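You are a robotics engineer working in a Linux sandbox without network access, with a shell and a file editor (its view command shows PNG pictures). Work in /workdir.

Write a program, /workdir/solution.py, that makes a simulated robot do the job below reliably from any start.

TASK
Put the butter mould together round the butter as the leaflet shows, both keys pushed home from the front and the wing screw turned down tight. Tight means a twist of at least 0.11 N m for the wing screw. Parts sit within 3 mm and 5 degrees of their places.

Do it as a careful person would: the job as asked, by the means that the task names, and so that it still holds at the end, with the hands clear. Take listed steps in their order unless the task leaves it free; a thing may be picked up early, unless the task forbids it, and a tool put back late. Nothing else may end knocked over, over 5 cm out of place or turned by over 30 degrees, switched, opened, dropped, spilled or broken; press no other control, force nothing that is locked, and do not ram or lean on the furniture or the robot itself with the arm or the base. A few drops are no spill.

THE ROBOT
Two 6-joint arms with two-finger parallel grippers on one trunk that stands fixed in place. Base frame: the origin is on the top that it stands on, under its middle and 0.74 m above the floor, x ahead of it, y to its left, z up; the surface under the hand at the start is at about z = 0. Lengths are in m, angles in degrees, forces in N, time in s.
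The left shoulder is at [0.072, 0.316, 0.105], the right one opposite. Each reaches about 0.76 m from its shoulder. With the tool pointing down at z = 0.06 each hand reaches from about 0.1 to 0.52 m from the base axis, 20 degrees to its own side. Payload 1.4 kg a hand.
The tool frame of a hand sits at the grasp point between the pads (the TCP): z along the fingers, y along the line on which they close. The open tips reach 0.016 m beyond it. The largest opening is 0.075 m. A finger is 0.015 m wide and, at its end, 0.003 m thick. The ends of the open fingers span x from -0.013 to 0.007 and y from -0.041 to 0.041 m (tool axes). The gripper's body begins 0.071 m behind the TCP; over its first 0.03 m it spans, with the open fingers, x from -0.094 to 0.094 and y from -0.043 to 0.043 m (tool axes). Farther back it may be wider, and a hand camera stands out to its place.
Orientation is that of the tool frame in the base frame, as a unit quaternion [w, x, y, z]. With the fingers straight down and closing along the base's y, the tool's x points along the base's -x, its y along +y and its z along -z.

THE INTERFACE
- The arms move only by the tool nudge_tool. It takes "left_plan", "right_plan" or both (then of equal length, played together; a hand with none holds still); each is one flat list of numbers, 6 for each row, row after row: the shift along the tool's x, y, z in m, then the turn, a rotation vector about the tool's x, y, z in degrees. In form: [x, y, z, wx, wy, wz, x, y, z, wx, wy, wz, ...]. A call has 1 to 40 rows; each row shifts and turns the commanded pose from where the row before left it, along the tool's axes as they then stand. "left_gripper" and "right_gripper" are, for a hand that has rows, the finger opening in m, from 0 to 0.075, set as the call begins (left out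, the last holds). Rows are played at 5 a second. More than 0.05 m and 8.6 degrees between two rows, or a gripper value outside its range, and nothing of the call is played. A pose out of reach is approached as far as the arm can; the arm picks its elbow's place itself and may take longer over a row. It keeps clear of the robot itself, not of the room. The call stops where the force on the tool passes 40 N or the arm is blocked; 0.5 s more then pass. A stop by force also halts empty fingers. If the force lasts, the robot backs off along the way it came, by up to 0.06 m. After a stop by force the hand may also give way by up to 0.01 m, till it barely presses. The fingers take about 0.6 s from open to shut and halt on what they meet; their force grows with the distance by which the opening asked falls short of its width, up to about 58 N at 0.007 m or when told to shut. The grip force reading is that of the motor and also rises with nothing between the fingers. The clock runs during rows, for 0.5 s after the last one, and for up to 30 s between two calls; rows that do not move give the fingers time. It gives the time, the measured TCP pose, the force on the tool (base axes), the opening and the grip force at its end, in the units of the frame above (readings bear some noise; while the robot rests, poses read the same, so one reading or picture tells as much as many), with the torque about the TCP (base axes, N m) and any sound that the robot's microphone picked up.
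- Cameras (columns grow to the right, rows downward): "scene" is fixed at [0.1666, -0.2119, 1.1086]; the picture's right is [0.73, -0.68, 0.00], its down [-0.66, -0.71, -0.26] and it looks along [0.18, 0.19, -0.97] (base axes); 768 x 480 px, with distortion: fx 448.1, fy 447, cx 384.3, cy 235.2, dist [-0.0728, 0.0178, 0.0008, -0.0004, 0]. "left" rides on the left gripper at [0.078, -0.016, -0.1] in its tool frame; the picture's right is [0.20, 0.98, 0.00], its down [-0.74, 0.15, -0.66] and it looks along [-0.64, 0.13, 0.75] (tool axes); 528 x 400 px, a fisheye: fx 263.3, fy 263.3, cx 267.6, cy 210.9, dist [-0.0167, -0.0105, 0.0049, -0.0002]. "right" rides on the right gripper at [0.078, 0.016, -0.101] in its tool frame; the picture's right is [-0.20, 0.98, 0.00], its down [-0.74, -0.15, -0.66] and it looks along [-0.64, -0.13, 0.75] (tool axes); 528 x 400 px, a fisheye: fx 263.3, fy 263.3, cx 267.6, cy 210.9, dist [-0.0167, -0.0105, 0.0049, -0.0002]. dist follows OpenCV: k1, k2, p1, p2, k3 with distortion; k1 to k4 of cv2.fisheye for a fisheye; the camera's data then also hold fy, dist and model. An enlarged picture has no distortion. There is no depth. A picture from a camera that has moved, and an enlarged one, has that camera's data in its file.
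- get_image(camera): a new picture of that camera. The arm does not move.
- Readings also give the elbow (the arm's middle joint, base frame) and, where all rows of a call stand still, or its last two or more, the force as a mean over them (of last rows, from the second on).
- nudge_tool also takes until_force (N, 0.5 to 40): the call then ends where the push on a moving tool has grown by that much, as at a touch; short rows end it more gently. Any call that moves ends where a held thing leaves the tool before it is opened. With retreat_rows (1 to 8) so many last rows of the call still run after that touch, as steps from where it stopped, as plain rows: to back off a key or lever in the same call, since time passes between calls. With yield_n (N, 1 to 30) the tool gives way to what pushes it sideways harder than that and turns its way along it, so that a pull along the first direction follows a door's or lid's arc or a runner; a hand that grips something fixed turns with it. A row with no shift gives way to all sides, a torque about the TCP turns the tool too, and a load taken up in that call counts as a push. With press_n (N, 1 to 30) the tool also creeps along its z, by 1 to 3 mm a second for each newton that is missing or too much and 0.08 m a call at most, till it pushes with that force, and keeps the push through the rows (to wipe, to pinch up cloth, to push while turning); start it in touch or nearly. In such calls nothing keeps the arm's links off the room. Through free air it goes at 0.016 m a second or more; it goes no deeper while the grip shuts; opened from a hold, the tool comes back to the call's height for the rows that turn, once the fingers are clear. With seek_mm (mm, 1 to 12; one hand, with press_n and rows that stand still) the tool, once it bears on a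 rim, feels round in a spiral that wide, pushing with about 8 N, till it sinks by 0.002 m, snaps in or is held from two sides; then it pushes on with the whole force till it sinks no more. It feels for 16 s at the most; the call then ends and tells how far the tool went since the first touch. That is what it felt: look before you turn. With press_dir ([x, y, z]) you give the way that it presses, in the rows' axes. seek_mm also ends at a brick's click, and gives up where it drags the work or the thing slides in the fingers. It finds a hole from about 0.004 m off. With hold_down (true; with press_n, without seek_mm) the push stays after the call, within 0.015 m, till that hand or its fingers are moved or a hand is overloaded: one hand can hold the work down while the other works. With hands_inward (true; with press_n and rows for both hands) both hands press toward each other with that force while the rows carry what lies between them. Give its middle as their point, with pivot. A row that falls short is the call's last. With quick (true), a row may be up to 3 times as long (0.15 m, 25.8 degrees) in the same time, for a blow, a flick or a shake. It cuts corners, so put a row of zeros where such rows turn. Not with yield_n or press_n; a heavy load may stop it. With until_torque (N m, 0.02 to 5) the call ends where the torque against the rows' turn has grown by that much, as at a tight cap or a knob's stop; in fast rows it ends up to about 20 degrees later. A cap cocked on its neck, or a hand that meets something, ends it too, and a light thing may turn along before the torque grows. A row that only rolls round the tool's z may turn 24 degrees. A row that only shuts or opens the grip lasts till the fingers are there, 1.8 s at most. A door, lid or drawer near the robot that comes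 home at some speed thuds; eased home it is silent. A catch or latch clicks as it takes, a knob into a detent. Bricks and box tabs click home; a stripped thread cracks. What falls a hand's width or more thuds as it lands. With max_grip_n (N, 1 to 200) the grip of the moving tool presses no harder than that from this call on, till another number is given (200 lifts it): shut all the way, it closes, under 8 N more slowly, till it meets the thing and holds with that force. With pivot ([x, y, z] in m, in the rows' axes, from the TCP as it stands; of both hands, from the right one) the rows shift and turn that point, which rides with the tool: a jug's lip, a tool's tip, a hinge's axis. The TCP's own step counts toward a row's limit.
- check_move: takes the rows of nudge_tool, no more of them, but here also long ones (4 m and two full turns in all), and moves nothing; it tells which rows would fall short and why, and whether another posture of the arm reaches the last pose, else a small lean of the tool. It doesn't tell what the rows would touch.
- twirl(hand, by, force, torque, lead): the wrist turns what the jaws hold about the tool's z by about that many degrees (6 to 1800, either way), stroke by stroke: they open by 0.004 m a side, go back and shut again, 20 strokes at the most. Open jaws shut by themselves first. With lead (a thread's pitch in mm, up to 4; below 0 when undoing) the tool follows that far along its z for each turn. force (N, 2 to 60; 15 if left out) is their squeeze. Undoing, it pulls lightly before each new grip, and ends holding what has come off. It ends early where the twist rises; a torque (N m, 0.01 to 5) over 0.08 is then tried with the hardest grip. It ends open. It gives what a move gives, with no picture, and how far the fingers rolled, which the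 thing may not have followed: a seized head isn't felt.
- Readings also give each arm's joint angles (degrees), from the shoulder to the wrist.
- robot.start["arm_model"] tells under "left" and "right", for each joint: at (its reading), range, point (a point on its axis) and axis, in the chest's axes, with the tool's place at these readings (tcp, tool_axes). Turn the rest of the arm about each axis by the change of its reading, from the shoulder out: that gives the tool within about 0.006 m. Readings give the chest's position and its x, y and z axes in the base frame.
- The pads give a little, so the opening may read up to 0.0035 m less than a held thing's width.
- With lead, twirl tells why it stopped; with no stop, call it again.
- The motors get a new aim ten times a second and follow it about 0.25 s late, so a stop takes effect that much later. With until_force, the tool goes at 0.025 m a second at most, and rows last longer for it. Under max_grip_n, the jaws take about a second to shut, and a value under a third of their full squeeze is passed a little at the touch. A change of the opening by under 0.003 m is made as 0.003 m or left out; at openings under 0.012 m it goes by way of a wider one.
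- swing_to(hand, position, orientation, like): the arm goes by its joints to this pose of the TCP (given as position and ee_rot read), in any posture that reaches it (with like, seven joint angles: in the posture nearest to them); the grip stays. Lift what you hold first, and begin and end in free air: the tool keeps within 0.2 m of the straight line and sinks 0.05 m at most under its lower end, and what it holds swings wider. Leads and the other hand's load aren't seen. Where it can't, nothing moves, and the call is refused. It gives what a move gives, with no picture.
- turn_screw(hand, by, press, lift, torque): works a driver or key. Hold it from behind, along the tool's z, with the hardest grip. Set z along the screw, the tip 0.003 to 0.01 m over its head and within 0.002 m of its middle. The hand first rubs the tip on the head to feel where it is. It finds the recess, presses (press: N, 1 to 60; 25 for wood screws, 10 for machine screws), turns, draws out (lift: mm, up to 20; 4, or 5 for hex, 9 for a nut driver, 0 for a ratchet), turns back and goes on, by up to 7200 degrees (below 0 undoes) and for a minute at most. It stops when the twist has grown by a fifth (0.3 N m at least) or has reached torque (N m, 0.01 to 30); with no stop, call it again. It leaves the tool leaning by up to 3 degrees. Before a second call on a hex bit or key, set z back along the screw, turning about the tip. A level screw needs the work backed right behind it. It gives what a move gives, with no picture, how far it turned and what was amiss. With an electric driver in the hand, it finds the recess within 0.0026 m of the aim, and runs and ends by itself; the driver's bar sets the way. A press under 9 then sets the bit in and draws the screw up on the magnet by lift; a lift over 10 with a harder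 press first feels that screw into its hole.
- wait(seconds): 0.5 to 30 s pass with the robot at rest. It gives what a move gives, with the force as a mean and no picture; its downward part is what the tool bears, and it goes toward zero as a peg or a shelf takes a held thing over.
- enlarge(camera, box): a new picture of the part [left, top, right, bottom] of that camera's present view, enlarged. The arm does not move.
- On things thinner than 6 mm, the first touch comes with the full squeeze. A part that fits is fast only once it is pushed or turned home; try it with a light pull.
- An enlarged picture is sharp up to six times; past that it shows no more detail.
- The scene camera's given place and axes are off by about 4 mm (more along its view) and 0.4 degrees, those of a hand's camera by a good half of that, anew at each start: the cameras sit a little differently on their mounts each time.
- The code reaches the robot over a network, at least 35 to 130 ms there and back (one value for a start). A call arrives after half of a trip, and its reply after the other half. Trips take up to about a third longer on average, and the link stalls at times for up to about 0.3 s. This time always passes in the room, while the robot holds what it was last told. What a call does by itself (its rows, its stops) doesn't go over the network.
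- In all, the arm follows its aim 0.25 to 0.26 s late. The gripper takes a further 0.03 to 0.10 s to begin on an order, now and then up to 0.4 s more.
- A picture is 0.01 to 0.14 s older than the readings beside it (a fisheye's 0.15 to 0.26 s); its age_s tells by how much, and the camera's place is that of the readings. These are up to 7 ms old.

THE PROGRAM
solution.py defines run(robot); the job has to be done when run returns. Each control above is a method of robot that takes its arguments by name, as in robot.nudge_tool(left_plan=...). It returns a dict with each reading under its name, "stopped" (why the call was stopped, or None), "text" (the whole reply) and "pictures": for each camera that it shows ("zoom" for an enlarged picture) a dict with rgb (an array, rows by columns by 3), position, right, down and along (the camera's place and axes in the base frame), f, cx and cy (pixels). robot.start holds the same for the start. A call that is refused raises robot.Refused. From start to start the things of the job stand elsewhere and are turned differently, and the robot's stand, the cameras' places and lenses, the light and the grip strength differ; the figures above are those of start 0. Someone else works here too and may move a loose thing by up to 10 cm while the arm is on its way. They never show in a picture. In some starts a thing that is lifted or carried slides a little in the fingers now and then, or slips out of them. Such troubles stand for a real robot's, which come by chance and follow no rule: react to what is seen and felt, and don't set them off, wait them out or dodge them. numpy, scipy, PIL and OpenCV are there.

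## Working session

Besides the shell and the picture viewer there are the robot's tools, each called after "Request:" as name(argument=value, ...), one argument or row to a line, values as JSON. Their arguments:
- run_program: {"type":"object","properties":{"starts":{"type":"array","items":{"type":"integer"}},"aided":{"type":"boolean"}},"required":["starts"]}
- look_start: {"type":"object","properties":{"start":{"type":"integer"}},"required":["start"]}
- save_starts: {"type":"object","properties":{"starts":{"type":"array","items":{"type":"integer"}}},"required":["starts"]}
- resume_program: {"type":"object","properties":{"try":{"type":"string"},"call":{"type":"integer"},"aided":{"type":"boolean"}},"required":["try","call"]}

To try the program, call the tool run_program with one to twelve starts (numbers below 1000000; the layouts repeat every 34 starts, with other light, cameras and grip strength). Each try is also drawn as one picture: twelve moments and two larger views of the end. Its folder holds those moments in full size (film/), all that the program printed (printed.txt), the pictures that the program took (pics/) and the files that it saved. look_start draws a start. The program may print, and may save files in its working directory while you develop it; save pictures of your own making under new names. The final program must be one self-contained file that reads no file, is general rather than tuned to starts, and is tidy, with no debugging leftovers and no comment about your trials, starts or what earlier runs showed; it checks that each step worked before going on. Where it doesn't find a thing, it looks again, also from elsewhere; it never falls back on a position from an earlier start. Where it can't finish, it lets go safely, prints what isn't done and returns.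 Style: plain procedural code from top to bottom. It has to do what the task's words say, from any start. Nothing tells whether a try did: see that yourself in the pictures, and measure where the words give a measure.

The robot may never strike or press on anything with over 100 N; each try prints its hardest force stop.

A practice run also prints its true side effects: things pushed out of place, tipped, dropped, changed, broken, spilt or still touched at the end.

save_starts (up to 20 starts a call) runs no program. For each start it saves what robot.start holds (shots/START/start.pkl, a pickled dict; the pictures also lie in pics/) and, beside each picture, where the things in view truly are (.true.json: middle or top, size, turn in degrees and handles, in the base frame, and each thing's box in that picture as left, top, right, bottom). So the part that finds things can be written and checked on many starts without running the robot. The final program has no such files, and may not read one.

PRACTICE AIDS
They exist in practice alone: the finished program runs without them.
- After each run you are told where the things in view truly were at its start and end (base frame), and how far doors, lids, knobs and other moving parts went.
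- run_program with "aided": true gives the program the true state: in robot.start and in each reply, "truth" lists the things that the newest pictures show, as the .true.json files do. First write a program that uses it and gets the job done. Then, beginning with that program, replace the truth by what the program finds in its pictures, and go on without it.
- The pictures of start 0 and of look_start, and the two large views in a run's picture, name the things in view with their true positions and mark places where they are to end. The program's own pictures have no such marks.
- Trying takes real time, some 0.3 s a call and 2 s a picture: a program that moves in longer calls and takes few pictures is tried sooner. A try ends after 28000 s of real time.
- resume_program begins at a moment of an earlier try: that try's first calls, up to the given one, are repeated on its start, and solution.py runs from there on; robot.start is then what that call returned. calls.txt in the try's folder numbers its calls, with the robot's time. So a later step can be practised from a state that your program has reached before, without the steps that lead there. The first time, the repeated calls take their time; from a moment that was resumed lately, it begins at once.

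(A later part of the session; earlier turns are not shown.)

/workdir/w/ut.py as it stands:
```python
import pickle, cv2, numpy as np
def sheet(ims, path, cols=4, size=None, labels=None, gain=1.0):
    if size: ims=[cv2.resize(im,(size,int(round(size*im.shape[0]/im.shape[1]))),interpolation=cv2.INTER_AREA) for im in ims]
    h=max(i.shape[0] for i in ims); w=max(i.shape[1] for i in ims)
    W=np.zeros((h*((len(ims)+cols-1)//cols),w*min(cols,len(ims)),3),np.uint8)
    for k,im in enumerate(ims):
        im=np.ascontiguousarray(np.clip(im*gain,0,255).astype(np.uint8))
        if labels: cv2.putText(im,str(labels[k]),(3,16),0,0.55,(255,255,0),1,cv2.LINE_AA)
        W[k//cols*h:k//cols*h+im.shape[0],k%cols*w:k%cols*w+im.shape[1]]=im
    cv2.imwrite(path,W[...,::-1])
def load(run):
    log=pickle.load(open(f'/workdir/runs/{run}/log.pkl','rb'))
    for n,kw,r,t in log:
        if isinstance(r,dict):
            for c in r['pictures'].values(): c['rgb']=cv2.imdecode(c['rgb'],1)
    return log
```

```bash
cd /workdir; cat s/j_moves.py
```

```text
# ---------------------------------------------------------------- picking up and putting down

def shut(hand, width, force):
    """Shuts the fingers on something this wide; a gentle grip first closes only a little beyond the touch."""
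    if force < 10:
        set_fingers(hand, width - 0.0025, force)
    for _ in range(4):
        before = ARMS[hand]['gap']
        set_fingers(hand, 0, force)
        if ARMS[hand]['gap'] < width + 0.001 or before - ARMS[hand]['gap'] < 0.0005:
            break
    if not width - 0.005 < ARMS[hand]['gap'] < width + 0.005:
        raise Trouble(f"the {hand} fingers shut to {ARMS[hand]['gap'] / MM:.0f} mm on a thing of {width / MM:.0f} mm")


def approach(hand, thing, grip, opening, above, loose=0.0, away=UP):
    """Brings the open fingers round a thing from that side, looking at it on the way."""
    if ARMS[OTHER[hand]]['load'] is not thing:
        park(OTHER[hand])
    travel(hand, upright_enough(hand, shift(*(above + 0.05) * away) @ thing['pose'] @ grip), away, opening)
    look(hand, thing, True, loose, 'on' in thing)
    check_sight(thing, 0.5)
    trim(hand)
    for _ in range(4):
        arrive(hand, upright_enough(hand, shift(*above * away) @ thing['pose'] @ grip), away)
        look(hand, thing, False, loose / 3)
        check_sight(thing, 0.5)
        trim(hand)
        if norm((tool(hand) - thing['pose'] @ grip)[:3, 3] - above * away) < 1.3 * MM:
            break
    slide(hand, thing['pose'] @ grip, 0.03)


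def draw_back(hand):
    """Draws a held key out of its tenon, if it is in one."""
    key = ARMS[hand]['load']
    if key and key['kind'] == 'key' and 0.125 < key['pose'][2, 3] < 0.14:
        move_by(hand, -0.045 * key['pose'][:3, 1], 0.02)


def grasp(hand, part, grip, kind, away, loose):
    """Comes at the part from that side and shuts the fingers on it; a leaning grip turns it square to the pads."""
    offsets = apply(part['pose'], SHAPES[part['kind']]['points']) - (part['pose'] @ grip)[:3, 3]
    approach(hand, part, grip, kind['opening'], (offsets @ away)[norm(np.cross(offsets, away)) < 0.045].max() + 0.023, loose, away)
    shut(hand, kind['width'], kind['force'])
    held = turn('x', np.arcsin(grip[2, 1] * (abs(grip[2, 1]) < 0.5))) @ inv(grip)
    ARMS[hand].update(load=part, held=held, seat=held, grip=kind)
    part.update(match=1.0, doubts=0, confirmed=False)


def pick(hand, part, grip, spare=None):
    loose = 1.5 * ('on' in part or part['kind'] == 'butter' or part['pose'][2, 2] < 0.99)
    grasp(hand, part, grip, spare or PARTS[part['kind']], way_out(part['pose'] @ grip), loose)
    carrier = part.pop('on', None)
    part['homes'] = [(carrier, inv(carrier['pose']) @ part['pose'])] if carrier else []
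    draw_back(hand)
    move_by(hand, 0.02 * UP, 0.03)
    move_by(hand, (0.075 if carrier else 0.04) * UP, 0.08)
    look(hand)
    check_load(hand)


def load_to(hand, pose):
    """The pose of the tool that puts its load at this pose."""
    return pose @ inv(ARMS[hand]['held'])


def let_go(hand, rise=0.06):
    arm = ARMS[hand]
    part = arm['load']
    part.update(pose=tool(hand) @ arm['held'], squeezed=1)
    arm['load'] = None
    set_fingers(hand, arm['grip']['width'] + 0.008)
    move_by(hand, 0.02 * UP, 0.03)
    move_by(hand, (rise - 0.02) * UP, 0.08)


def set_down(hand, pose, rise=0.0):
    """Sets the load down at a free spot, letting go this much above it."""
    part = ARMS[hand]['load']
    under = [thing for thing in standing() if distance(WALLS[thing['kind']] @ inv(thing['pose']), pose[:3, 3] - 2 * MM * UP) < 0]
    park(OTHER[hand])
    travel(hand, upright_enough(hand, load_to(hand, shift(z=rise + 0.035) @ pose)), UP)
    if under:
        root = group_of(under[0])[0]
        relative = inv(root['pose']) @ pose
        look(hand, root, True)
        check_sight(root)
        pose = root['pose'] @ relative
    else:
        look(hand)
    trim(hand)
    arrive(hand, upright_enough(hand, load_to(hand, shift(z=rise + 0.012) @ pose)), UP)
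    slide(hand, load_to(hand, shift(z=rise - (0.002 if under else 0.004)) @ pose), 0.015)
    let_go(hand)
    part['pose'] = pose
    if under and root['kind'] == 'base':
        part['on'] = root


def back_off(hand, opening):
    set_fingers(hand, min(opening, 0.075))
    move_by(hand, -0.07 * tool(hand)[:3, 2])


def hand_over(giver, onward):
    """Passes a part that was taken with a spare grip to the other hand, which takes it the right way round."""
    arm, taker, part = ARMS[giver], OTHER[giver], ARMS[giver]['load']
    _, pose, grip = choose_meeting(giver, part['kind'], inv(arm['held']), arm['grip']['width'], onward)
    if grip is None:
        part['doubts'] = 2
        raise Trouble(f"the {taker} hand cannot take over the {part['kind']}")
    park(taker)
    travel(giver, joints_for(giver, load_to(giver, pose)), UP)
    look(giver)
    check_load(giver)
    try:
        grasp(taker, part, grip, PARTS[part['kind']], -(part['pose'] @ grip)[:3, 2], 4.0)
    except Trouble:
        part.pop('lost', None)
        back_off(taker, PARTS[part['kind']]['opening'])
        raise
    arm['load'], part['homes'] = None, []
    back_off(giver, arm['grip']['width'] + 0.012)
    park(giver)
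    look(taker)
    check_load(taker)


def empty_hands():
    """Sets down whatever a hand holds."""
    for hand, arm in ARMS.items():
        if arm['load']:
            set_down(hand, *spot_for_load(hand))


def push(part):
    """Slides a part that no hand can take to where one can."""
    choice = choose_push(part)
    if not choice:
        raise Trouble(f"no hand can reach the {part['kind']}")
    hand, T, way = choice
    approach(hand, part, inv(part['pose']) @ T, 0, 0.045, 1.5 * ('on' in part), way_out(T))
    move_by(hand, way, 0.03)
    move_by(hand, 0.06 * way_out(T) - 0.01 * unit(way))
    part.update(pose=shift(*way - 0.012 * unit(way)) @ part['pose'], lost=True)
    find_lost()


def relay(part, onward, keep_out=()):
    """Brings a part to a spot, or into a hand, from which it gets to its place more easily."""
    if takeable(part, part['pose']) > 0 or part['kind'] == 'butter':
        hand, grip, pose = choose_relay(part, onward, keep_out)
        pick(hand, part, grip)
        return set_down(hand, pose)
    choice = choose_spare(part, onward)
    if not choice:
        return push(part)
    pick(choice[0], part, *choice[1:])
    hand_over(choice[0], onward)


# ---------------------------------------------------------------- putting a part in its place

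def align(hand, guide, place, away, tolerance, looking=True):
    """Moves the load till the pictures, else the readings, show it at this place, given in the guide's frame; the way in counts less."""
    for _ in range(6):
        arrive(hand, upright_enough(hand, load_to(hand, guide['pose'] @ place)), guide['pose'][:3, :3] @ away)
        if looking:
            look(hand, guide)
            check_sight(guide)
            check_load(hand)
        trim(hand)
        if norm(load_miss(hand, guide, place) * (1 - 0.8 * np.abs(away))).max() < tolerance:
            return


def load_miss(hand, guide, place):
    """How far each corner of the load is from this place, in the guide's axes."""
    return misplacement(ARMS[hand]['load']['kind'], tool(hand) @ ARMS[hand]['held'], guide['pose'] @ place) @ place[:3, :3].T


def wriggle(hand, guide):
    """Feels sideways with a load that is held up, bearing down lightly; True once it sinks."""
    T, height = forward(hand, ARMS[hand]['aim']), tool(hand)[2, 3]
    for x, y in np.array([(0, 2), (0, -2), (2, 0), (-2, 0), (0, 3.5), (0, -3.5), (3.5, 0), (-3.5, 0)]) * MM:
        slide(hand, shift(*guide['pose'][:3, :3] @ (x, y, height - 0.005 - T[2, 3])) @ T, 0.012)
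        if tool(hand)[2, 3] < height - 0.0025:
            return True
    return False


def feed(hand, guide, place, start, end, bear):
    """Slides the load from one shift off its place to the other, a little at a time, till it is held up for good."""
    way, length = guide['pose'][:3, :3] @ unit(end - start), norm(end - start)
    wriggles = 0 if bear or ARMS[hand]['load']['kind'] == 'butter' else 2
    for share in np.linspace(0, 1, int(length / 0.009) + 2)[1:]:
        offset = start + share * (end - start) - np.interp(share, (0.45, 0.75), (bear, 0)) * UP
        slide(hand, load_to(hand, guide['pose'] @ shift(*offset) @ place), 0.012)
        if (forward(hand, ARMS[hand]['aim']) - tool(hand))[:3, 3] @ way > 0.004 + 2 * bear:
            if not wriggles or (load_miss(hand, guide, place) - end)[:, 2].max() < 0.004 or not wriggle(hand, guide):
                return
            wriggles -= 1


def let_go_height(hand, pose, task):
    """How far above this pose the load has to be let go for the fingers to keep clear."""
    heights = np.linspace(*task['let_go'], 14)
    balls = releasing_balls(hand, task['kind'])
    spare = distance(obstacles(standing()), apply(load_to(hand, shift(z=heights) @ pose), balls[:, :3])) - balls[:, 3]
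    return heights[np.argmax(np.r_[spare.min(1)[:-1] > 2.5 * MM, True])]


def insert(hand, guide, place, task):
    """Puts the load in its place, given in the guide's frame; where it catches, draws back and aims anew."""
    rng = np.random.default_rng(0)
    hover, near, away = task['hover'], task['near'], unit(np.sign(task['hover']))
    way_out = np.eye(3)[np.abs(near).argmax()] * np.sign(near)
    beside = task['beside'] * SIDE[hand] * (place @ inv(ARMS[hand]['held']))[:3, 1]
    park(OTHER[hand])
    over = guide['pose'] @ shift(*hover + beside) @ place
    for rise in (0.17 - over[2, 3], 0) if over[2, 3] < 0.13 else (0,):
        travel(hand, upright_enough(hand, load_to(hand, shift(z=rise) @ guide['pose'] @ shift(*hover + beside) @ place)), UP)
        look(hand, guide, True)
        check_sight(guide)
    trim(hand)
    base = guide.get('on', guide)
    ARMS[hand]['load']['homes'].insert(0, (base, inv(base['pose']) @ guide['pose'] @ place))
    for attempt in range(6):
        align(hand, guide, shift(*hover + beside) @ place, UP, 3 * MM)
        slide(hand, load_to(hand, guide['pose'] @ shift(*near + beside + (hover - near) * (0.4, 0.4, 0.15)) @ place))
        aside = np.cross(way_out, rng.normal(size=3)) * 0.3 * MM * attempt
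        if task['beside']:
            align(hand, guide, shift(*near + beside) @ place, away, 1.2 * MM)
        align(hand, guide, shift(*near + aside) @ place, away, 0.6 * MM, not task['beside'])
        height = let_go_height(hand, guide['pose'] @ place, task)
        feed(hand, guide, place, way_out * (near @ way_out) + aside, way_out * height + aside, task['bear'])
        if (load_miss(hand, guide, place) @ way_out).max() < height + 0.012:
            look(hand, guide)
            if (load_miss(hand, guide, place) @ way_out).mean() < np.interp(height, task['let_go'], task['within']):
                return
        slide(hand, load_to(hand, guide['pose'] @ shift(*near) @ place), 0.03)
        slide(hand, load_to(hand, guide['pose'] @ shift(*hover) @ place), 0.03)
        look(hand)
        check_load(hand)
    raise Trouble(f"the {task['name']} does not go in")


def nearest_place(part, base, task):
    return min(base['pose'] @ task['places'], key=lambda place: norm(misplacement(part['kind'], part['pose'], place)).max())


def in_place(part, base, task):
    """Whether the part, as last seen, sits in its place; the screw need only stand in its hole."""
    if part.get('on') is not base:
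        return False
    if part['kind'] == 'screw':
        at = inv(base['pose']) @ part['pose']
        return norm(at[:2, 3]) < 0.005 and at[2, 3] < 0.13 and at[2, 2] > np.cos(8 * DEG)
    miss = misplacement(part['kind'], part['pose'], nearest_place(part, base, task))
    return norm(miss).max() < 0.005 and (part['kind'] != 'key' or abs(miss[:, 1].mean()) < 0.002)


def check_seat(hand, part, base, task):
    """Looks at a part that was just let go, and once more from a better viewpoint if it does not seem to sit in its place."""
    expected = inv(base['pose']) @ part['pose']
    look(hand, part, True, 1.0, True)
    if has_moved(base) or not shows(part) or not in_place(part, base, task):
        part['pose'] = base['pose'] @ expected
        inspect(part)
        check_sight(part)
    if not in_place(part, base, task):
        raise Trouble(f"the {task['name']} does not sit in its place")


def fetch(part, base, task):
    """Gets the part into a hand that can put it in its place, by way of free spots if need be."""
    for _ in range(8):
        onward = onward_merits(part, base, task)
        if onward.max() < 0:
            base.pop('site', None)
            break
        for hand, arm in ARMS.items():
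            if arm['load'] is part and arm['grip'] is not PARTS[part['kind']]:
                hand_over(hand, onward)
        for hand, arm in ARMS.items():
            if arm['load'] is part and placing_merits(hand, part, base, task, inv(arm['held'])[None]).max() > 0:
                return hand
        empty_hands()
        choice = choose_grip(part, onward)
        if choice:
            pick(choice[0], part, choice[1])
            return choice[0]
        relay(part, onward)
    raise Trouble(f"no grip takes the {task['name']} to its place")


def next_part(base, task):
    """Of two like parts the one in hand comes first, then one that is already on the base, then the one that is easier to get."""
    parts = unplaced(task['kind'])
    return max(parts, key=lambda part: (any(arm['load'] is part for arm in ARMS.values()), part.get('on') is base,
                                        choose_grip(part, onward_merits(part, base, task)) is not None, takeable(part, part['pose']) > 0))


def fit_part(base, task):
    part = next_part(base, task)
    if not in_place(part, base, task):
        hand = fetch(part, base, task)
        merit = placing_merits(hand, part, base, task, inv(ARMS[hand]['held'])[None])[:, 0]
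        if part['kind'] == 'screw':
            start_screw(hand, base, task, merit > min(0, merit.max() - 1e-6))
        else:
            insert(hand, base, task['places'][merit.argmax()], task)
        let_go(hand)
        part.update(on=base, pose=part['pose'] if part['kind'] == 'screw' else nearest_place(part, base, task))
        check_seat(hand, part, base, task)
    part.update(task=task['name'], pose=part['pose'] if part['kind'] == 'screw' else nearest_place(part, base, task))


# ---------------------------------------------------------------- the wing screw

PITCH = 0.002
TWISTS = dict(free=[0.09], calm=12, stiff=0)  # torque readings of the free-running screw; degrees turned since the last twist, and against a firm one


def helix(hand, bar, T, angles):
    """The postures that turn the tool from this pose clockwise about the bar's hole, as far as the joints allow."""
    q = joints_for(hand, bar['pose'] @ shift(z=-PITCH * angles / (2 * np.pi)) @ turn('z', -angles) @ inv(bar['pose']) @ T)
    return q[np.cumprod(leeway(q - ARMS[hand]['offset']) > 1.2 * DEG) > 0]


def start_screw(hand, base, task, usable):
    """Sets the screw into the bar's hole, turned so that the same grip can give it its first part of a turn."""
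    arm, bar, places = ARMS[hand], of_kind('bar')[0], base['pose'] @ task['places'][usable]
    angles = np.arange(0, 100, 5) * DEG

    def first_turn(T):
        q = helix(hand, bar, T, angles)
        return q[np.cumprod(clearance(hand, q, balls_of(hand)[:len(gripper_balls(hand, 0))], obstacles(standing())) > 3 * MM) > 0]

    place = max(places, key=lambda place: len(first_turn(load_to(hand, place))) + joint_room(hand, [load_to(hand, shift(*task['near']) @ place)]) / (2 * DEG))
    insert(hand, bar, inv(bar['pose']) @ place, task)
    play(hand, [arm['aim'], *first_turn(forward(hand, arm['aim']))])


def screw_height(screw, bar):
    """How high the screw's tip is over the bar's underside."""
    return (inv(bar['pose']) @ screw['pose'])[2, 3]


def stroke(hand, bar, sweep):
    """Turns the gripped screw by this angle, in small strides once the twist rises; True when it stands against its stop."""
    q = helix(hand, bar, forward(hand, ARMS[hand]['aim']), np.arange(0, sweep, DEG))
    k, twist = 0, 0
    while k < len(q) - 1:
        stride = 10 if TWISTS['calm'] >= 12 else 2 if twist < 0.25 else 1
        k = min(k + stride, len(q) - 1)
        reading = play(hand, [q[k]])[hand + '_wrist_torque'][2]
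        twist = reading - np.median(TWISTS['free'])
        TWISTS['free'] += [reading] * (stride == 10)
        TWISTS['stiff'] += stride * (twist > 0.2)
        TWISTS['calm'] = (TWISTS['calm'] + stride) * (twist < 0.07)
        if twist > 0.42 or TWISTS['stiff'] > 120:
            regain(hand)
            return True
    return False


def turn_down(screw, bar):
    """Turns the screw by half turns, taking the wing anew for each, till it stands against its stop."""
    hand, at = max(SIDE, key=lambda hand: turning_room(hand, bar['pose'])), None
    for _ in range(20):
        middle = turning_poses(hand, bar['pose'], 0.0)
        start = wrap(2 * (yaw_of(screw['pose']) + np.pi / 2 - yaw_of(middle) - 15 * DEG)) / 2 + 15 * DEG
        screw['pose'] = bar['pose'] @ shift(z=screw_height(screw, bar)) @ turn('z', yaw_of(screw['pose']) - yaw_of(bar['pose']))
        if at is None:
            approach(hand, screw, inv(screw['pose']) @ turning_poses(hand, bar['pose'], start), 0.072, 0.045, 1.0)
        else:
            back = upright_enough(hand, turning_poses(hand, bar['pose'], np.linspace(at, start, 24)))
            play(hand, [*back, back[-1]])
            look(hand, screw, True, 1.0)
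            check_sight(screw)
            slide(hand, turning_poses(hand, bar['pose'], start))
        shut(hand, PARTS['screw']['width'], 200)
        held = inv(tool(hand)) @ screw['pose']
        screw['stopped'] = stroke(hand, bar, start + 91 * DEG)
        screw['pose'], at = tool(hand) @ held, wrap(yaw_of(tool(hand)) - yaw_of(middle))
        set_fingers(hand, 0.072)
        if screw['stopped']:
            return move_by(hand, 0.05 * UP)
    raise Trouble('the wing screw does not get tight')


def tighten(screw, bar):
    if not screw.get('stopped'):
        turn_down(screw, bar)
    inspect(screw)
    check_sight(screw)
    if screw_height(screw, bar) > 0.0015:
        screw['stopped'] = False
        raise Trouble('the wing screw binds before it is down')


# ---------------------------------------------------------------- sliding the base to where the hands can work on it

def drag(hand, base, grip, way):
    """Takes the base by a post and slides it through these poses."""
    arm = ARMS[hand]
    approach(hand, base, grip, 0.075, 0.085)
    shut(hand, 0.0317 if abs(grip[1, 1]) > 0.5 else 0.0239, 200)
    held = inv(tool(hand)) @ base['pose']
    q = upright_enough(hand, shift(z=0.001) @ np.array(way) @ grip)
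    q[1:-1] = (q[:-2] + 2 * q[1:-1] + q[2:]) / 4
    play(hand, paced(hand, [arm['aim'], *q[1:]], 0.06))
    for _ in range(2):
        trim(hand, 8 * DEG)
        play(hand, [arm['aim']] * 2)
    arm.update(sag=np.zeros(6), pull=np.zeros(6))
    play(hand, [arm['q']] * 2)
    base['pose'] = level(tool(hand) @ held)
    set_fingers(hand, 0.075)
    move_by(hand, 0.1 * UP, 0.08)
    look(hand, base, True)
    check_sight(base, 0.5)


def arrange_base(base):
    for _ in range(10):
        way = plan_base(base)
        if not way:
            return
        empty_hands()
        part = in_the_way(base, way)
        if part:
            relay(part, np.ones((2, len(PARTS[part['kind']]['grips']))), [dict(kind='base', pose=pose) for pose, _ in way])
        else:
            first = way[0][1]
            count = next((k for k, (_, grip) in enumerate(way) if grip != first), len(way))
            drag(list(SIDE)[first // 8], base, POST_GRIPS[first % 8], [pose for pose, _ in way[:count]])
```

```bash
cd /workdir; cat s/d_find.py s/d_tumbled.py; cat s/z_log.py | head -70; cat w/x_drop.py
```

```text
# ---------------------------------------------------------------- finding things on the table

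CELL = 0.005
CELLS = np.stack(np.meshgrid(np.arange(-0.1, 0.85, CELL), np.arange(-0.85, 0.9, CELL), [0.0]), -1)[:, :, 0]
TABLE = {'inland': np.where(CELLS[..., 0] > 0, 1.0, 0.0)}
UPRIGHT = np.eye(4)


def on_map(chart, points):
    return lookup(chart, (points[..., :2] - CELLS[0, 0, :2]) / CELL)


def resting(kind, attitude):
    """The pose of a thing that lies on the table in this attitude, with its middle over the origin."""
    corners = apply(attitude, SHAPES[kind]['corners'])
    low, high = corners.min(0), corners.max(0)
    return shift(-(low[0] + high[0]) / 2, -(low[1] + high[1]) / 2, SHAPES['slab']['high'][2] * (kind == 'butter') - low[2]) @ attitude


def middle_of(thing):
    body = SHAPES[thing['kind']]
    return apply(thing['pose'], (body['low'] + body['high']) / 2)


def unexplained(view, scene):
    """How much each pixel may show something new: not the robot, and none of the known things."""
    mask = np.ones(view['rgb'].shape[:2], np.float32)
    for thing in scene:
        for pr in SHAPES[thing['kind']]['prisms']:
            cv2.fillConvexPoly(mask, cv2.convexHull(np.int32(np.clip(pixels(view, apply(thing['pose'], pr['corners'])), -5000, 5000) + 0.5)), 0)
    return mask * (1 - colours(view)['robot'])


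def likeness(view, own):
    """How much each pixel looks like this material, in light or shade."""
    c = colours(view)
    return c[own] + {'wood': 0.6 * c['walnut'], 'walnut': 0.4 * c['wood'], 'butter': 0.2 * c['wood'], 'white': 0.3 * c['wood']}[own]


def colour_evidence(kind, views, scene):
    """For each picture three maps: usable pixels, those of the thing's colour, and those of the ground round it."""
    own, maps = SHAPES[kind]['colour'], []
    for view in views:
        c, usable = colours(view), unexplained(view, scene)
        maps.append((usable, usable * likeness(view, own), usable * (c['table'] + c['white'] * (own != 'white'))))
    return maps


def colour_score(views, maps, poses, body, ring):
    """How well the colours speak for a thing at each of these poses; a picture that shows otherwise counts against it."""
    score = np.zeros(len(poses))
    for view, (usable, own, ground) in zip(views, maps):
        near = np.flatnonzero(in_picture(view, pixels(view, poses[:, :3, 3]), -20))
        uv = lens(view, np.float32(apply(inv(view['pose']) @ poses[near], np.vstack([body, ring]))))
        on, round_it = uv[:, :len(body)], uv[:, len(body):]
        a, b = lookup(usable, on).mean(1), lookup(usable, round_it).mean(1)
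        score[near] += np.minimum(a, b) * (2 * lookup(own, on).mean(1) * lookup(ground, round_it).mean(1) / (a * b + 0.01) - 0.5)
    return score


def candidates(kind, views, scene, attitude, near, count):
    """The places and turns at which the colours speak most for the thing."""
    rest, maps = resting(kind, attitude), colour_evidence(kind, views, scene)
    corners, body = apply(rest, SHAPES[kind]['corners']), apply(rest, SHAPES[kind]['body'][:30])
    half = corners.max(0)[:2]
    pitch = np.clip(half.min() / 3.5, 4 * MM, 20 * MM)
    ring = np.c_[np.vstack([rect(*(2 * half + 2.5 * pitch)) * (u, v) for u, v in ((1, 1), (1, 0.35), (0.65, 1), (0.2, 1))]), np.zeros(16)]
    x, y = grid(np.arange(0.03, 0.8, pitch), np.arange(-0.8, 0.8, pitch))
    places = np.c_[x, y, np.full(len(x), body[:, 2].mean())]
    free = distance(obstacles([thing for thing in scene if {thing['kind'], kind} != {'butter', 'slab'}]), places) > 0.012
    places = places[free & (on_map(TABLE['inland'], places) > 0.01) & (True if near is None else norm(places[:, :2] - near[:2]) < near[2])]
    seen = [[lookup(m, pixels(view, places)) for m in three[:2]] for view, three in zip(views, maps)]
    usable, own = np.sum(seen, 0)
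    places = places[np.argsort(0.5 * usable - own)[:min(400, np.sum(own > 0.25 * usable + 0.1))]]
    yaws = np.linspace(-np.pi, np.pi, int(np.clip(5 * half.max() / pitch, 20, 48)), endpoint=False)
    i, yaw = grid(np.arange(len(places)), yaws)
    poses = flat(places[i, 0], places[i, 1], yaw)
    score, found = colour_score(views, maps, poses, body, ring), []
    while len(found) < count and len(score) and score.max() > 0:
        k = score.argmax()
        found.append(dict(kind=kind, pose=poses[k] @ rest, colour=score[k], pitch=pitch, turn=yaws[1] - yaws[0]))
        score[(norm(poses[:, :2, 3] - poses[k, :2, 3]) < 1.5 * half.min() + pitch) & (np.abs(wrap(yaw - yaw[k])) < 0.6)] = 0
    return found


def clearest(views, thing, scene, count):
    """The pictures that show most of the thing."""
    sizes = np.array([len(outline(view, thing, scene + [thing], 9)['uv']) for view in views])
    return [views[k] for k in np.argsort(-sizes)[:count] if sizes[k] > 5]


def find(kind, views, scene, attitudes=(UPRIGHT,), near=None, count=4, lean=0.0):
    """The thing of this kind that fits the pictures best, beside those of the scene; None if there is none."""
    found = [thing for attitude in attitudes for thing in candidates(kind, views, scene, attitude, near, count)]
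    best, top = None, max([thing['colour'] for thing in found], default=0)
    for thing in found:
        chosen = clearest(views, thing, scene, 3) if thing['colour'] > 0.55 * top else []
        if chosen:
            step = thing['pitch'] / MM
            doubt = freedom(shift(*thing['pose'][:3, 3]), (step, step, 4 * lean), (lean, lean, 0.7 * thing['turn'] / DEG))
            fit(chosen, [thing], scene + [thing], [[(thing, doubt)]], (9, 5, 3), (2, 1.2))
            thing['score'] = thing['match'] + 0.25 * thing['colour'] / top
            if thing['match'] > 0.3 and (best is None or thing['score'] > best['score']):
                best = thing
    return best


def spot(kind, views, scene, attitudes=(UPRIGHT,), near=None):
    """Searches all the pictures together and, if that leaves a doubt, each by itself; None where nothing fits well."""
    thing = find(kind, views, scene, attitudes, near)
    if thing and thing['match'] > 0.75:
        return thing
    found = [thing] + [find(kind, [view], scene, attitudes, near) for view in views]
    return max((thing for thing in found if thing and thing['match'] > 0.6 and thing['colour'] > 0.4), key=lambda thing: thing['match'], default=None)


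def chart_table(views):
    """Charts how far each spot lies inside the table's edge, and returns the leaflet, whose foot covers a strip of it."""
    seen = [pixels(view, CELLS) for view in views]
    blue = np.max([lookup(colours(view)['table'], uv) * in_picture(view, uv) for view, uv in zip(views, seen)], 0) > 0.7
    count, labels, stats, _ = cv2.connectedComponentsWithStats(cv2.morphologyEx(np.uint8(blue), cv2.MORPH_OPEN, np.ones((3, 3))))
    top = np.zeros(blue.shape, np.uint8)
    cv2.fillConvexPoly(top, cv2.convexHull(cv2.findNonZero(np.uint8(labels == 1 + stats[1:, cv2.CC_STAT_AREA].argmax()))), 1)
    TABLE['inland'] = cv2.distanceTransform(top, cv2.DIST_L2, 3) * CELL
    along, deep = grid(np.linspace(-200, 200, 17), (-88, -70))
    strips = [np.c_[along, deep], np.c_[along, -193 - deep]] + [np.c_[np.full(3, end), (-88, -75, -62)] for end in (-222, 222)]
    x, y, yaw = grid(np.arange(0.45, 0.85, 0.008), np.arange(-0.6, 0.6, 0.015), np.arange(-115, -64, 4) * DEG)
    poses = flat(x, y, yaw)
    foot, front, left, right = (on_map(blue, apply(poses, np.c_[strip, 0 * strip[:, 0]] * MM)).mean(1) for strip in strips)
    score = front - foot + 0.25 * (left + right)
    return dict(kind='leaflet', pose=poses[score.argmax()])


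# ---------------------------------------------------------------- finding a part that may have fallen anyhow

VOXEL = 0.003


def new_edges(view, scene):
    """The picture with a mask over the edges of the known things and over the robot."""
    known = cv2.morphologyEx(np.uint8(colours(view)['robot'] > 0.8), cv2.MORPH_OPEN, np.ones((11, 11)))
    for thing in scene:
        u, v = np.int32(outline(view, thing, scene, 2)['uv'] + 0.5).T
        known[v, u] = 1
    return dict({key: view[key] for key in view if isinstance(key, str)}, mask=1 - cv2.dilate(known, np.ones((7, 7), np.uint8)))


def tumbled_poses(kind, count, rng):
    """Turns of a part about its middle: lying on any of its sides, most of them leaning a little or much."""
    sides = np.array([turn('x', k * np.pi / 2) for k in (0, 0, 1, 1, 2, 3)] + [turn('y', k * np.pi / 2) for k in (1, 3)][:2 * (kind in ('key', 'screw'))])
    leans = rng.normal(size=(2, count)) * rng.choice((0, 1), (2, count)) * np.array([[30], [12]]) * DEG
    return turn('z', rng.uniform(-np.pi, np.pi, count)) @ turn('y', leans[1]) @ turn('x', leans[0]) @ sides[rng.integers(len(sides), size=count)]


def tumbled(kind, views, scene, around, reach):
    """The poses, resting on or against whatever stands round this spot, in which the part best explains the new edges of these pictures."""
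    body, rng = SHAPES[kind], np.random.default_rng(0)
    middle, corner = (body['low'] + body['high']) / 2, np.r_[around[:2] - reach, 0]
    size = np.array([int(2 * reach / VOXEL)] * 2 + [70])
    voxels = corner + VOXEL * (np.indices(size).reshape(3, -1).T + 0.5)
    solid = np.any([inside(SHAPES[thing['kind']]['prisms'], apply(inv(thing['pose']), voxels)) for thing in scene], 0)
    heights = (solid * voxels[:, 2]).reshape(size).max(2)
    visible = [(in_sight(view, voxels, scene) & (norm(voxels[:, :2] - around[:2]) < reach - VOXEL)).reshape(size) for view in views]
    masked = [new_edges(view, scene) for view in views]
    leaflet = [thing for thing in scene if thing['kind'] == 'leaflet']
    wrong = [cv2.erode(1 - likeness(view, body['colour']) * unexplained(view, leaflet), np.ones((15, 15))) for view in views]
    edges = np.flatnonzero(~body['printed'] & ~body['smooth'])
    edges = edges[np.linspace(0, len(edges) - 1, 80).astype(int)]
    points, along, n1, n2 = (np.float32(value[edges]) for value in (body['points'] - middle, body['along'], body['n1'], body['n2']))

    def voxels_of(T):
        return tuple(np.moveaxis(np.clip(np.int32((apply(T, points) - corner) / VOXEL), 0, size - 1), -1, 0))

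    def scores(T, blur):
        total, at = 0, voxels_of(T)
        for view, seen, off_colour in zip(masked, visible, wrong):
            C, eye = np.float32(inv(view['pose']) @ T), np.float32(inv(T)[:, :3] @ view['pose'][:, 3])
            X, way = apply(C, points), along @ np.swapaxes(C[:, :3, :3], 1, 2)
            uv, tangent = lens(view, X), way[..., :2] - X[..., :2] * way[..., 2:] / X[..., 2:]
            support = edge_support(edge_maps(view, blur, False), uv, tangent[..., ::-1] * np.float32((-1, 1)))
            facing = (eye @ n1.T > (n1 * points).sum(1)) | (eye @ n2.T > (n2 * points).sum(1))
            total = total + (facing * seen[at] * (support - 0.25 * lookup(view['mask'], uv) - lookup(off_colour, uv))).mean(1)
        return total / len(views)

    def rested(T):
        return shift(z=(heights[voxels_of(T)[:2]] - apply(T, points)[..., 2]).max(1)) @ T

    def best_of(T, blur, count):
        score = np.concatenate([scores(chunk, blur) for chunk in np.array_split(T, len(T) // 2000 + 1)])
        best = np.argsort(-score)[:count]
        return T[best], score[best]

    near = (np.abs(voxels[:, 2] - 0.012 - np.repeat(heights.ravel(), size[2])) < 0.02) & (np.sum(visible, 0).ravel() > 1)
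    spots = voxels[near]
    spots = spots[np.sum([lookup(off_colour, pixels(view, spots)) * seen.ravel()[near] for view, seen, off_colour in zip(views, visible, wrong)], 0) < 0.9]
    if not len(spots):
        return []
    rounds = [rested(shift(*spots[rng.integers(len(spots), size=4000)].T) @ tumbled_poses(kind, 4000, rng)) for _ in range(40)]
    T, score = best_of(np.concatenate(rounds), 21, 1500)
    for blur, count, spread in ((21, 600, 5), (13, 300, 3), (9, 100, 2), (5, 40, 1)):
        tries = np.repeat(T[None], 40, 0)
        noise = rng.normal(size=(6, 39, len(T))) * spread * MM
        turns = noise[3:] / np.maximum(norm(points[:, None] * (1 - np.eye(3))).max(0), 0.02)[:, None, None]
        tries[1:] = shift(*noise[:3]) @ T @ turn('x', turns[0]) @ turn('y', turns[1]) @ turn('z', turns[2])
        score = np.array([scores(each, blur) for each in tries])
        T, score = best_of(tries[score.argmax(0), np.arange(len(T))], blur, count)
    found = []
    for pose, merit in zip(T, score):
        corners = apply(pose, points)
        if all(norm(corners[:, None] - other['corners']).min(1).max() > 0.009 for other in found):
            found.append(dict(kind=kind, pose=pose @ shift(*-middle), corners=corners, news=merit))
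    return found[:6]


# dev only: records every call for offline replay, traces the main functions
import pickle as _pickle, time as _time, traceback as _tb, copy as _copy, os as _os
_trace = open('trace.txt', 'w')
_L = {'grip': np.eye(4)}
def _say(*a):
    print(f"{len(_L['r'].log) - 1:4d}", *a, file=_trace, flush=True)
def _fmt(P): return f"({P[0,3]*1e3:.1f},{P[1,3]*1e3:.1f},{P[2,3]*1e3:.1f},{yaw_of(P)/DEG:.1f})"
def _state():
    return _copy.deepcopy((ARMS, THINGS))
class _Logged:
    def __init__(self, robot):
        self._robot, self.start, self.Refused, self.log = robot, robot.start, robot.Refused, [('start', {}, self._pack(robot.start), 0)]
        self.t0 = _time.time()
    def _pack(self, r):
        r = dict(r)
        r['pictures'] = {k: dict(v, rgb=cv2.imencode('.jpg', v['rgb'], [1, 97])[1]) for k, v in (r.get('pictures') or {}).items()}
        return r
    def __getattr__(self, name):
        def call(**kw):
            try:
                r = getattr(self._robot, name)(**kw)
            except self.Refused as e:
                self.log.append((name, kw, str(e), _time.time() - self.t0)); _say('REFUSED', name, e); raise
            self.log.append((name, kw, self._pack(r), _time.time() - self.t0))
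            if r.get('stopped'): _say('STOPPED', r['stopped'])
            if r.get('sound') or r.get('sounds'): _say('SOUND', r.get('sound') or r.get('sounds'))
            return r
        return call
_states = []
def _wrap(name, before=None, after=None):
    f = globals()[name]
    def g(*a, **k):
        if before: before(*a, **k)
        try:
            r = f(*a, **k)
        except Trouble as e:
            if not getattr(e, 'told', 0): _say('TROUBLE', name, e); e.told = 1
            raise
        if after: after(r, *a, **k)
        return r
    globals()[name] = g
def _look_before(hand, subject=None, *a, **k):
    if len(a) > 3: return _say('  again', hand[0], f"{subject['match']:.2f} w{subject.get('on', subject)['weakest']:.2f}")
    _L['before'] = (len(_L['r'].log), _state(), [t is subject for t in THINGS].index(True) if subject else None, hand, a, k); _L['tool'] = inv(tool(hand)) @ subject['pose'] if subject else None
def _look_after(views, hand, subject=None, *a, **k):
    if len(a) > 3: return
    _states.append(_L['before'] + (_state(),))
    arm = ARMS[hand]; o = f"  look {hand[0]}"
    if subject:
        d = (inv(tool(hand)) @ subject['pose'] @ inv(_L['tool']))
        at = apply(_L['tool'], SHAPES[subject['kind']]['body'].mean(0))
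        o += f" {subject['kind']} m{subject['match']:.2f}/{subject['edges']} w{subject.get('on', subject)['weakest']:.2f} shift {np.round((apply(d, at) - at) / MM, 1)}"
    if arm['load']:
        o += f" | load m{arm['load']['match']:.2f}/{arm['load']['edges']}"
        if 'goal' in _L and subject:
            d = step_of(inv(subject['pose'] @ _L['goal']) @ arm['load']['pose']); o += f" off {np.round(d[:3] / MM, 1)} {np.round(d[3:] / DEG, 1)}"
        else: d = step_of(_L['grip'] @ arm['held']); o += f" slip {np.round(d[:3] / MM, 1)} {np.round(d[3:] / DEG, 1)}"
    elif subject and 'on' in subject and subject['on']['kind'] == 'base':
        o += ' at ' + _fmt(inv(subject['on']['pose']) @ subject['pose'])
    _say(o)
def _pick(hand, part, grip, spare=None):
    _L['grip'] = grip; _L.pop('goal', None)
    _say('pick', hand, part['kind'], _fmt(part['pose']), 'grip', np.round(grip[:3, 3] / MM), 'tilt', round(np.arcsin(grip[2, 0]) / DEG), 'lean', round(np.arcsin(grip[2, 1]) / DEG), 'SPARE %.0f' % (spare['width'] / MM) if spare else '', 'up', part['pose'][2, :3])
_wrap('look', _look_before, _look_after)
_wrap('pick', _pick)
_wrap('measure_mount', None, lambda r, hand: _say('mount', step_of(ARMS[hand]['mount'] @ inv(ARMS[hand]['given_mount'])) * np.r_[[1e3] * 3, [1 / DEG] * 3]))
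_wrap('survey', None, lambda r: _say('survey', *[t['kind'] + _fmt(t['pose']) + f"{t.get('match', 0):.2f}" for t in THINGS], ARMS['left']['usual'] / DEG, ARMS['right']['usual'] / DEG))
_wrap('drag', lambda hand, base, grip, way: _say('drag', hand, _fmt(way[0]), '->', _fmt(way[-1])), lambda r, hand, base, *a: _say('  base at', _fmt(base['pose'])))

# dev only: lets parts fall at random moments
_D = dict(rng=None, left=None, had=set(), chance=0.5)
_grasp, _play = grasp, play
def grasp(hand, part, *a):
    _grasp(hand, part, *a)
    if _D['rng'] is None: _D['rng'] = np.random.default_rng(int(abs(_L['r'].start['left_position'][0] * 1e4 + _L['r'].start['right_position'][1] * 1e6)) + _SEED)
    first = id(part) not in _D['had']; _D['had'].add(id(part)); _D['left'] = None
    if first and part['kind'] != 'butter' and _D['rng'].random() < _D['chance']:
        _D['left'] = int(_D['rng'].choice([_D['rng'].integers(6, 11), _D['rng'].integers(10, 26)]))
def play(hand, path, opening=None, **options):
    arm = ARMS[hand]
    if arm['load'] and _D['left'] is not None and opening is None:
        if len(path) < _D['left']: _D['left'] -= len(path)
        else:
            n, _D['left'] = _D['left'], None
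            _play(hand, path[:max(n, 1)])
            _say('DROP', arm['load']['kind'], _fmt(tool(hand) @ arm['held']))
            _play(hand, [arm['aim']] * 3, min(0.075, arm['gap'] + 0.005))
            raise Trouble('dropped on purpose')
    return _play(hand, path, opening, **options)
_SEED = 0
```

```bash
cd /workdir; tail -32 runs/040_start15/trace.txt | cut -c1-170; echo; tail -40 runs/040_start2/trace.txt | cut -c1-170; cat w/env.py; cat w/raw.py; cat w/show2.py
```

```text
 185   look l butter m0.75/274 w0.78 shift [-4.9 -2.6 -1.4]
 188   look l butter m0.80/263 w0.78 shift [-2.1  0.7  1.1]
 191   look l butter m0.81/271 w0.77 shift [-0.9  0.1 -0. ]
 194   gap 48.0
 196 STOPPED stopped in row 3 (left hand): the held thing left the tool; the commanded pose is now the measured one
 197 TROUBLE play the left arm stopped: stopped in row 3 (left hand): the held thing left the tool; the commanded pose is now the measured one
 197 STEP recover
 200 found_at_home False
 200 search butter
 251   found None 12
 251 TROUBLE refind the butter cannot be found
 251 STEP recover+
 251 found_at_home False
 251 search butter
 299   found None 12
 299 TROUBLE refind the butter cannot be found
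 299 STEP recover++
 299 found_at_home False
 299 search butter
 352   found None 12
 352 TROUBLE refind the butter cannot be found
 352 STEP recover+++
 352 found_at_home False
 352 search butter
 400   found None 12
 400 TROUBLE refind the butter cannot be found
 400 STEP recover++++
 400 found_at_home False
 400 search butter
 453   found None 12
 453 TROUBLE refind the butter cannot be found
 453 STEP recover+++++

 181 pick right butter (427.7,-202.2,5.0,63.3) grip [ 0.  0. 23.] tilt -25 lean 0  up [0. 0. 1.]
 187   look r butter m0.73/276 w0.61 shift [-1.2  0.9  2.8]
 190   look r butter m0.74/271 w0.69 shift [-2.1 -0.2 -0.4]
 193   look r butter m0.76/273 w0.68 shift [ 0.2 -0.3  0.1]
 196   gap 48.3
 200   look r | load m0.66/235 slip [ 2.2 -0.5  3.3] [ 0.2 -0.4  0.2]
 200 set_down (263.7,138.2,43.9,100.1)
 204   look r base m0.79/1376 w0.80 shift [-4.6  7.2 -4.5] | load m0.62/236 slip [ 0.6 -0.2  4. ] [-0.1  0.3  0.2]
 209 pick left butter (258.6,138.0,43.9,100.2) grip [13.  0. 31.] tilt -3 lean 0  up [0. 0. 1.]
 215   look l butter m0.65/260 w0.82 shift [-2.9 -0.2 -1.5] at (-1.5,-2.5,43.9,59.5)
 218   look l butter m0.50/285 w0.74 shift [ 0.4 -1.1  0.2] at (-0.8,-2.6,43.9,59.5)
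 218 TROUBLE pick the butter is not where it was
 218 STEP recover+
 220 inspect butter
 226   look r butter m0.51/207 w0.69 shift [ 5.1 -0.  -3.3] at (-1.3,-3.2,43.9,59.3)
 226 found_at_home False
 226 search butter
 274   found None 12
 274 TROUBLE refind the butter cannot be found
 274 STEP recover++
 274 found_at_home False
 274 search butter
 322   found None 12
 322 TROUBLE refind the butter cannot be found
 322 STEP recover+++
 322 found_at_home False
 322 search butter
 370   found None 12
 370 TROUBLE refind the butter cannot be found
 370 STEP recover++++
 370 found_at_home False
 370 search butter
 418   found None 12
 418 TROUBLE refind the butter cannot be found
 418 STEP recover+++++
 418 found_at_home False
 418 search butter
 466   found None 12
 466 TROUBLE refind the butter cannot be found
 466 STEP recover++++++
import time,sys,glob
for f in sorted(glob.glob('/workdir/s/[a-x]_*.py'))+['/workdir/w/ut.py','/workdir/w/dv.py']: exec(compile(open(f).read(),f,'exec'))
np.set_printoptions(precision=2, suppress=True, linewidth=200)
def err(t,tr):
    k={'full rack':'rack'}.get(t['kind'],t['kind'])
    c=[u for u in tr if u['kind']==k]
    if not c: return '?'
    at=middle_of(t) if k!='leaflet' else t['pose'][:3,3]
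    u=min(c,key=lambda u:norm(at[:2]-u['centre'][:2])); d=norm(at[:2]-u['centre'][:2])*1e3
    a=wrap(yaw_of(t['pose'])-yaw_of(u['pose']))/DEG
    if k not in('key','rack','leaflet','base'): a=(a+90)%180-90
    return ('!!' if d>25 or abs(a)>10 else '')+f"{d:.0f}/{a:.0f}/{t.get('match',0):.2f}/{t.get('colour',0):.1f}"
class Rep:
    Refused=KeyError
    def __init__(s,log): s.log=log; s.start=log[0][2]
def survey_views(run):
    log=load(run); R=Rep(log); THINGS.clear()
    for a in ARMS.values(): a['offset']=np.zeros(6)
    begin(R); V=[]
    for n,kw,r,t in log[1:]:
        if n=='nudge_tool' and isinstance(r,dict): take_readings(r)
        elif n=='get_image' and kw['camera']!='scene': R.get_image=lambda camera:r; V.append(picture(kw['camera']))
        if len(V)==8: break
    return V
def replay(run):
    global LOG,STATES
    LOG=load(run); STATES,T=pickle.load(open(f'/workdir/runs/{run}/states.pkl','rb')); TABLE.update(T)
def restore(st):
    A,T=copy.deepcopy(st); THINGS[:]=T
    for h in SIDE: ARMS[h].clear(); ARMS[h].update({'barred':[],**A[h]})
import copy
def state_at(call): return [s for s in STATES if s[0]<=call][-1]
def feed_from(n):
    R=Rep(LOG); ROBOT['robot']=R; R.get_image=lambda camera:copy.deepcopy(LOG[n][2]); R.enlarge=lambda **k:copy.deepcopy(LOG[n+1][2])
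def relook(call):
    n,before,k,hand,a,kw,after=state_at(call); restore(before); feed_from(n); subject=THINGS[k] if k is not None else None
    return look(hand,subject,*a,**kw),subject,hand
def shown(call,both=True):
    n,before,k,hand,a,kw,after=state_at(call); restore(after); feed_from(n); v=picture(hand); z=enlarged(v,np.zeros((1,3)))
    things=([THINGS[k]]+([THINGS[k]['on']] if 'on' in THINGS[k] else []) if k is not None else [])+([ARMS[hand]['load']] if ARMS[hand]['load'] else [])
    return [overlay(w,things,THINGS) for w in ([v,z] if both else [z])]
exec(open('/workdir/w/env.py').read())
ims=[];lab=[];last=None
for a in sys.argv[1:]:
    run,c=a.split(':')
    if run!=last: L=load(run); last=run
    n=int(c)
    while not (isinstance(L[n][2],dict) and L[n][2]['pictures']): n+=1
    ims.append(list(L[n][2]['pictures'].values())[0]['rgb']); lab.append(f'{run[4:]}:{n}')
sheet(ims,'/workdir/w/a.png',min(len(ims),3),None,lab)
exec(open('/workdir/w/env.py').read())
ims=[]; lab=[]; last=None
for a in sys.argv[1:]:
    run,c=a.split(':'); both=c.endswith('b'); c=c.rstrip('b')
    if run!=last: replay(run); last=run
    x=shown(int(c),both); ims+=x; lab+=[a]*len(x)
sheet(ims,'/workdir/w/a.png',min(len(ims),3 if len(ims) in(3,5,6,9) else 2 if len(ims)<5 else 4),None if len(ims)<5 else 396,lab)
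```

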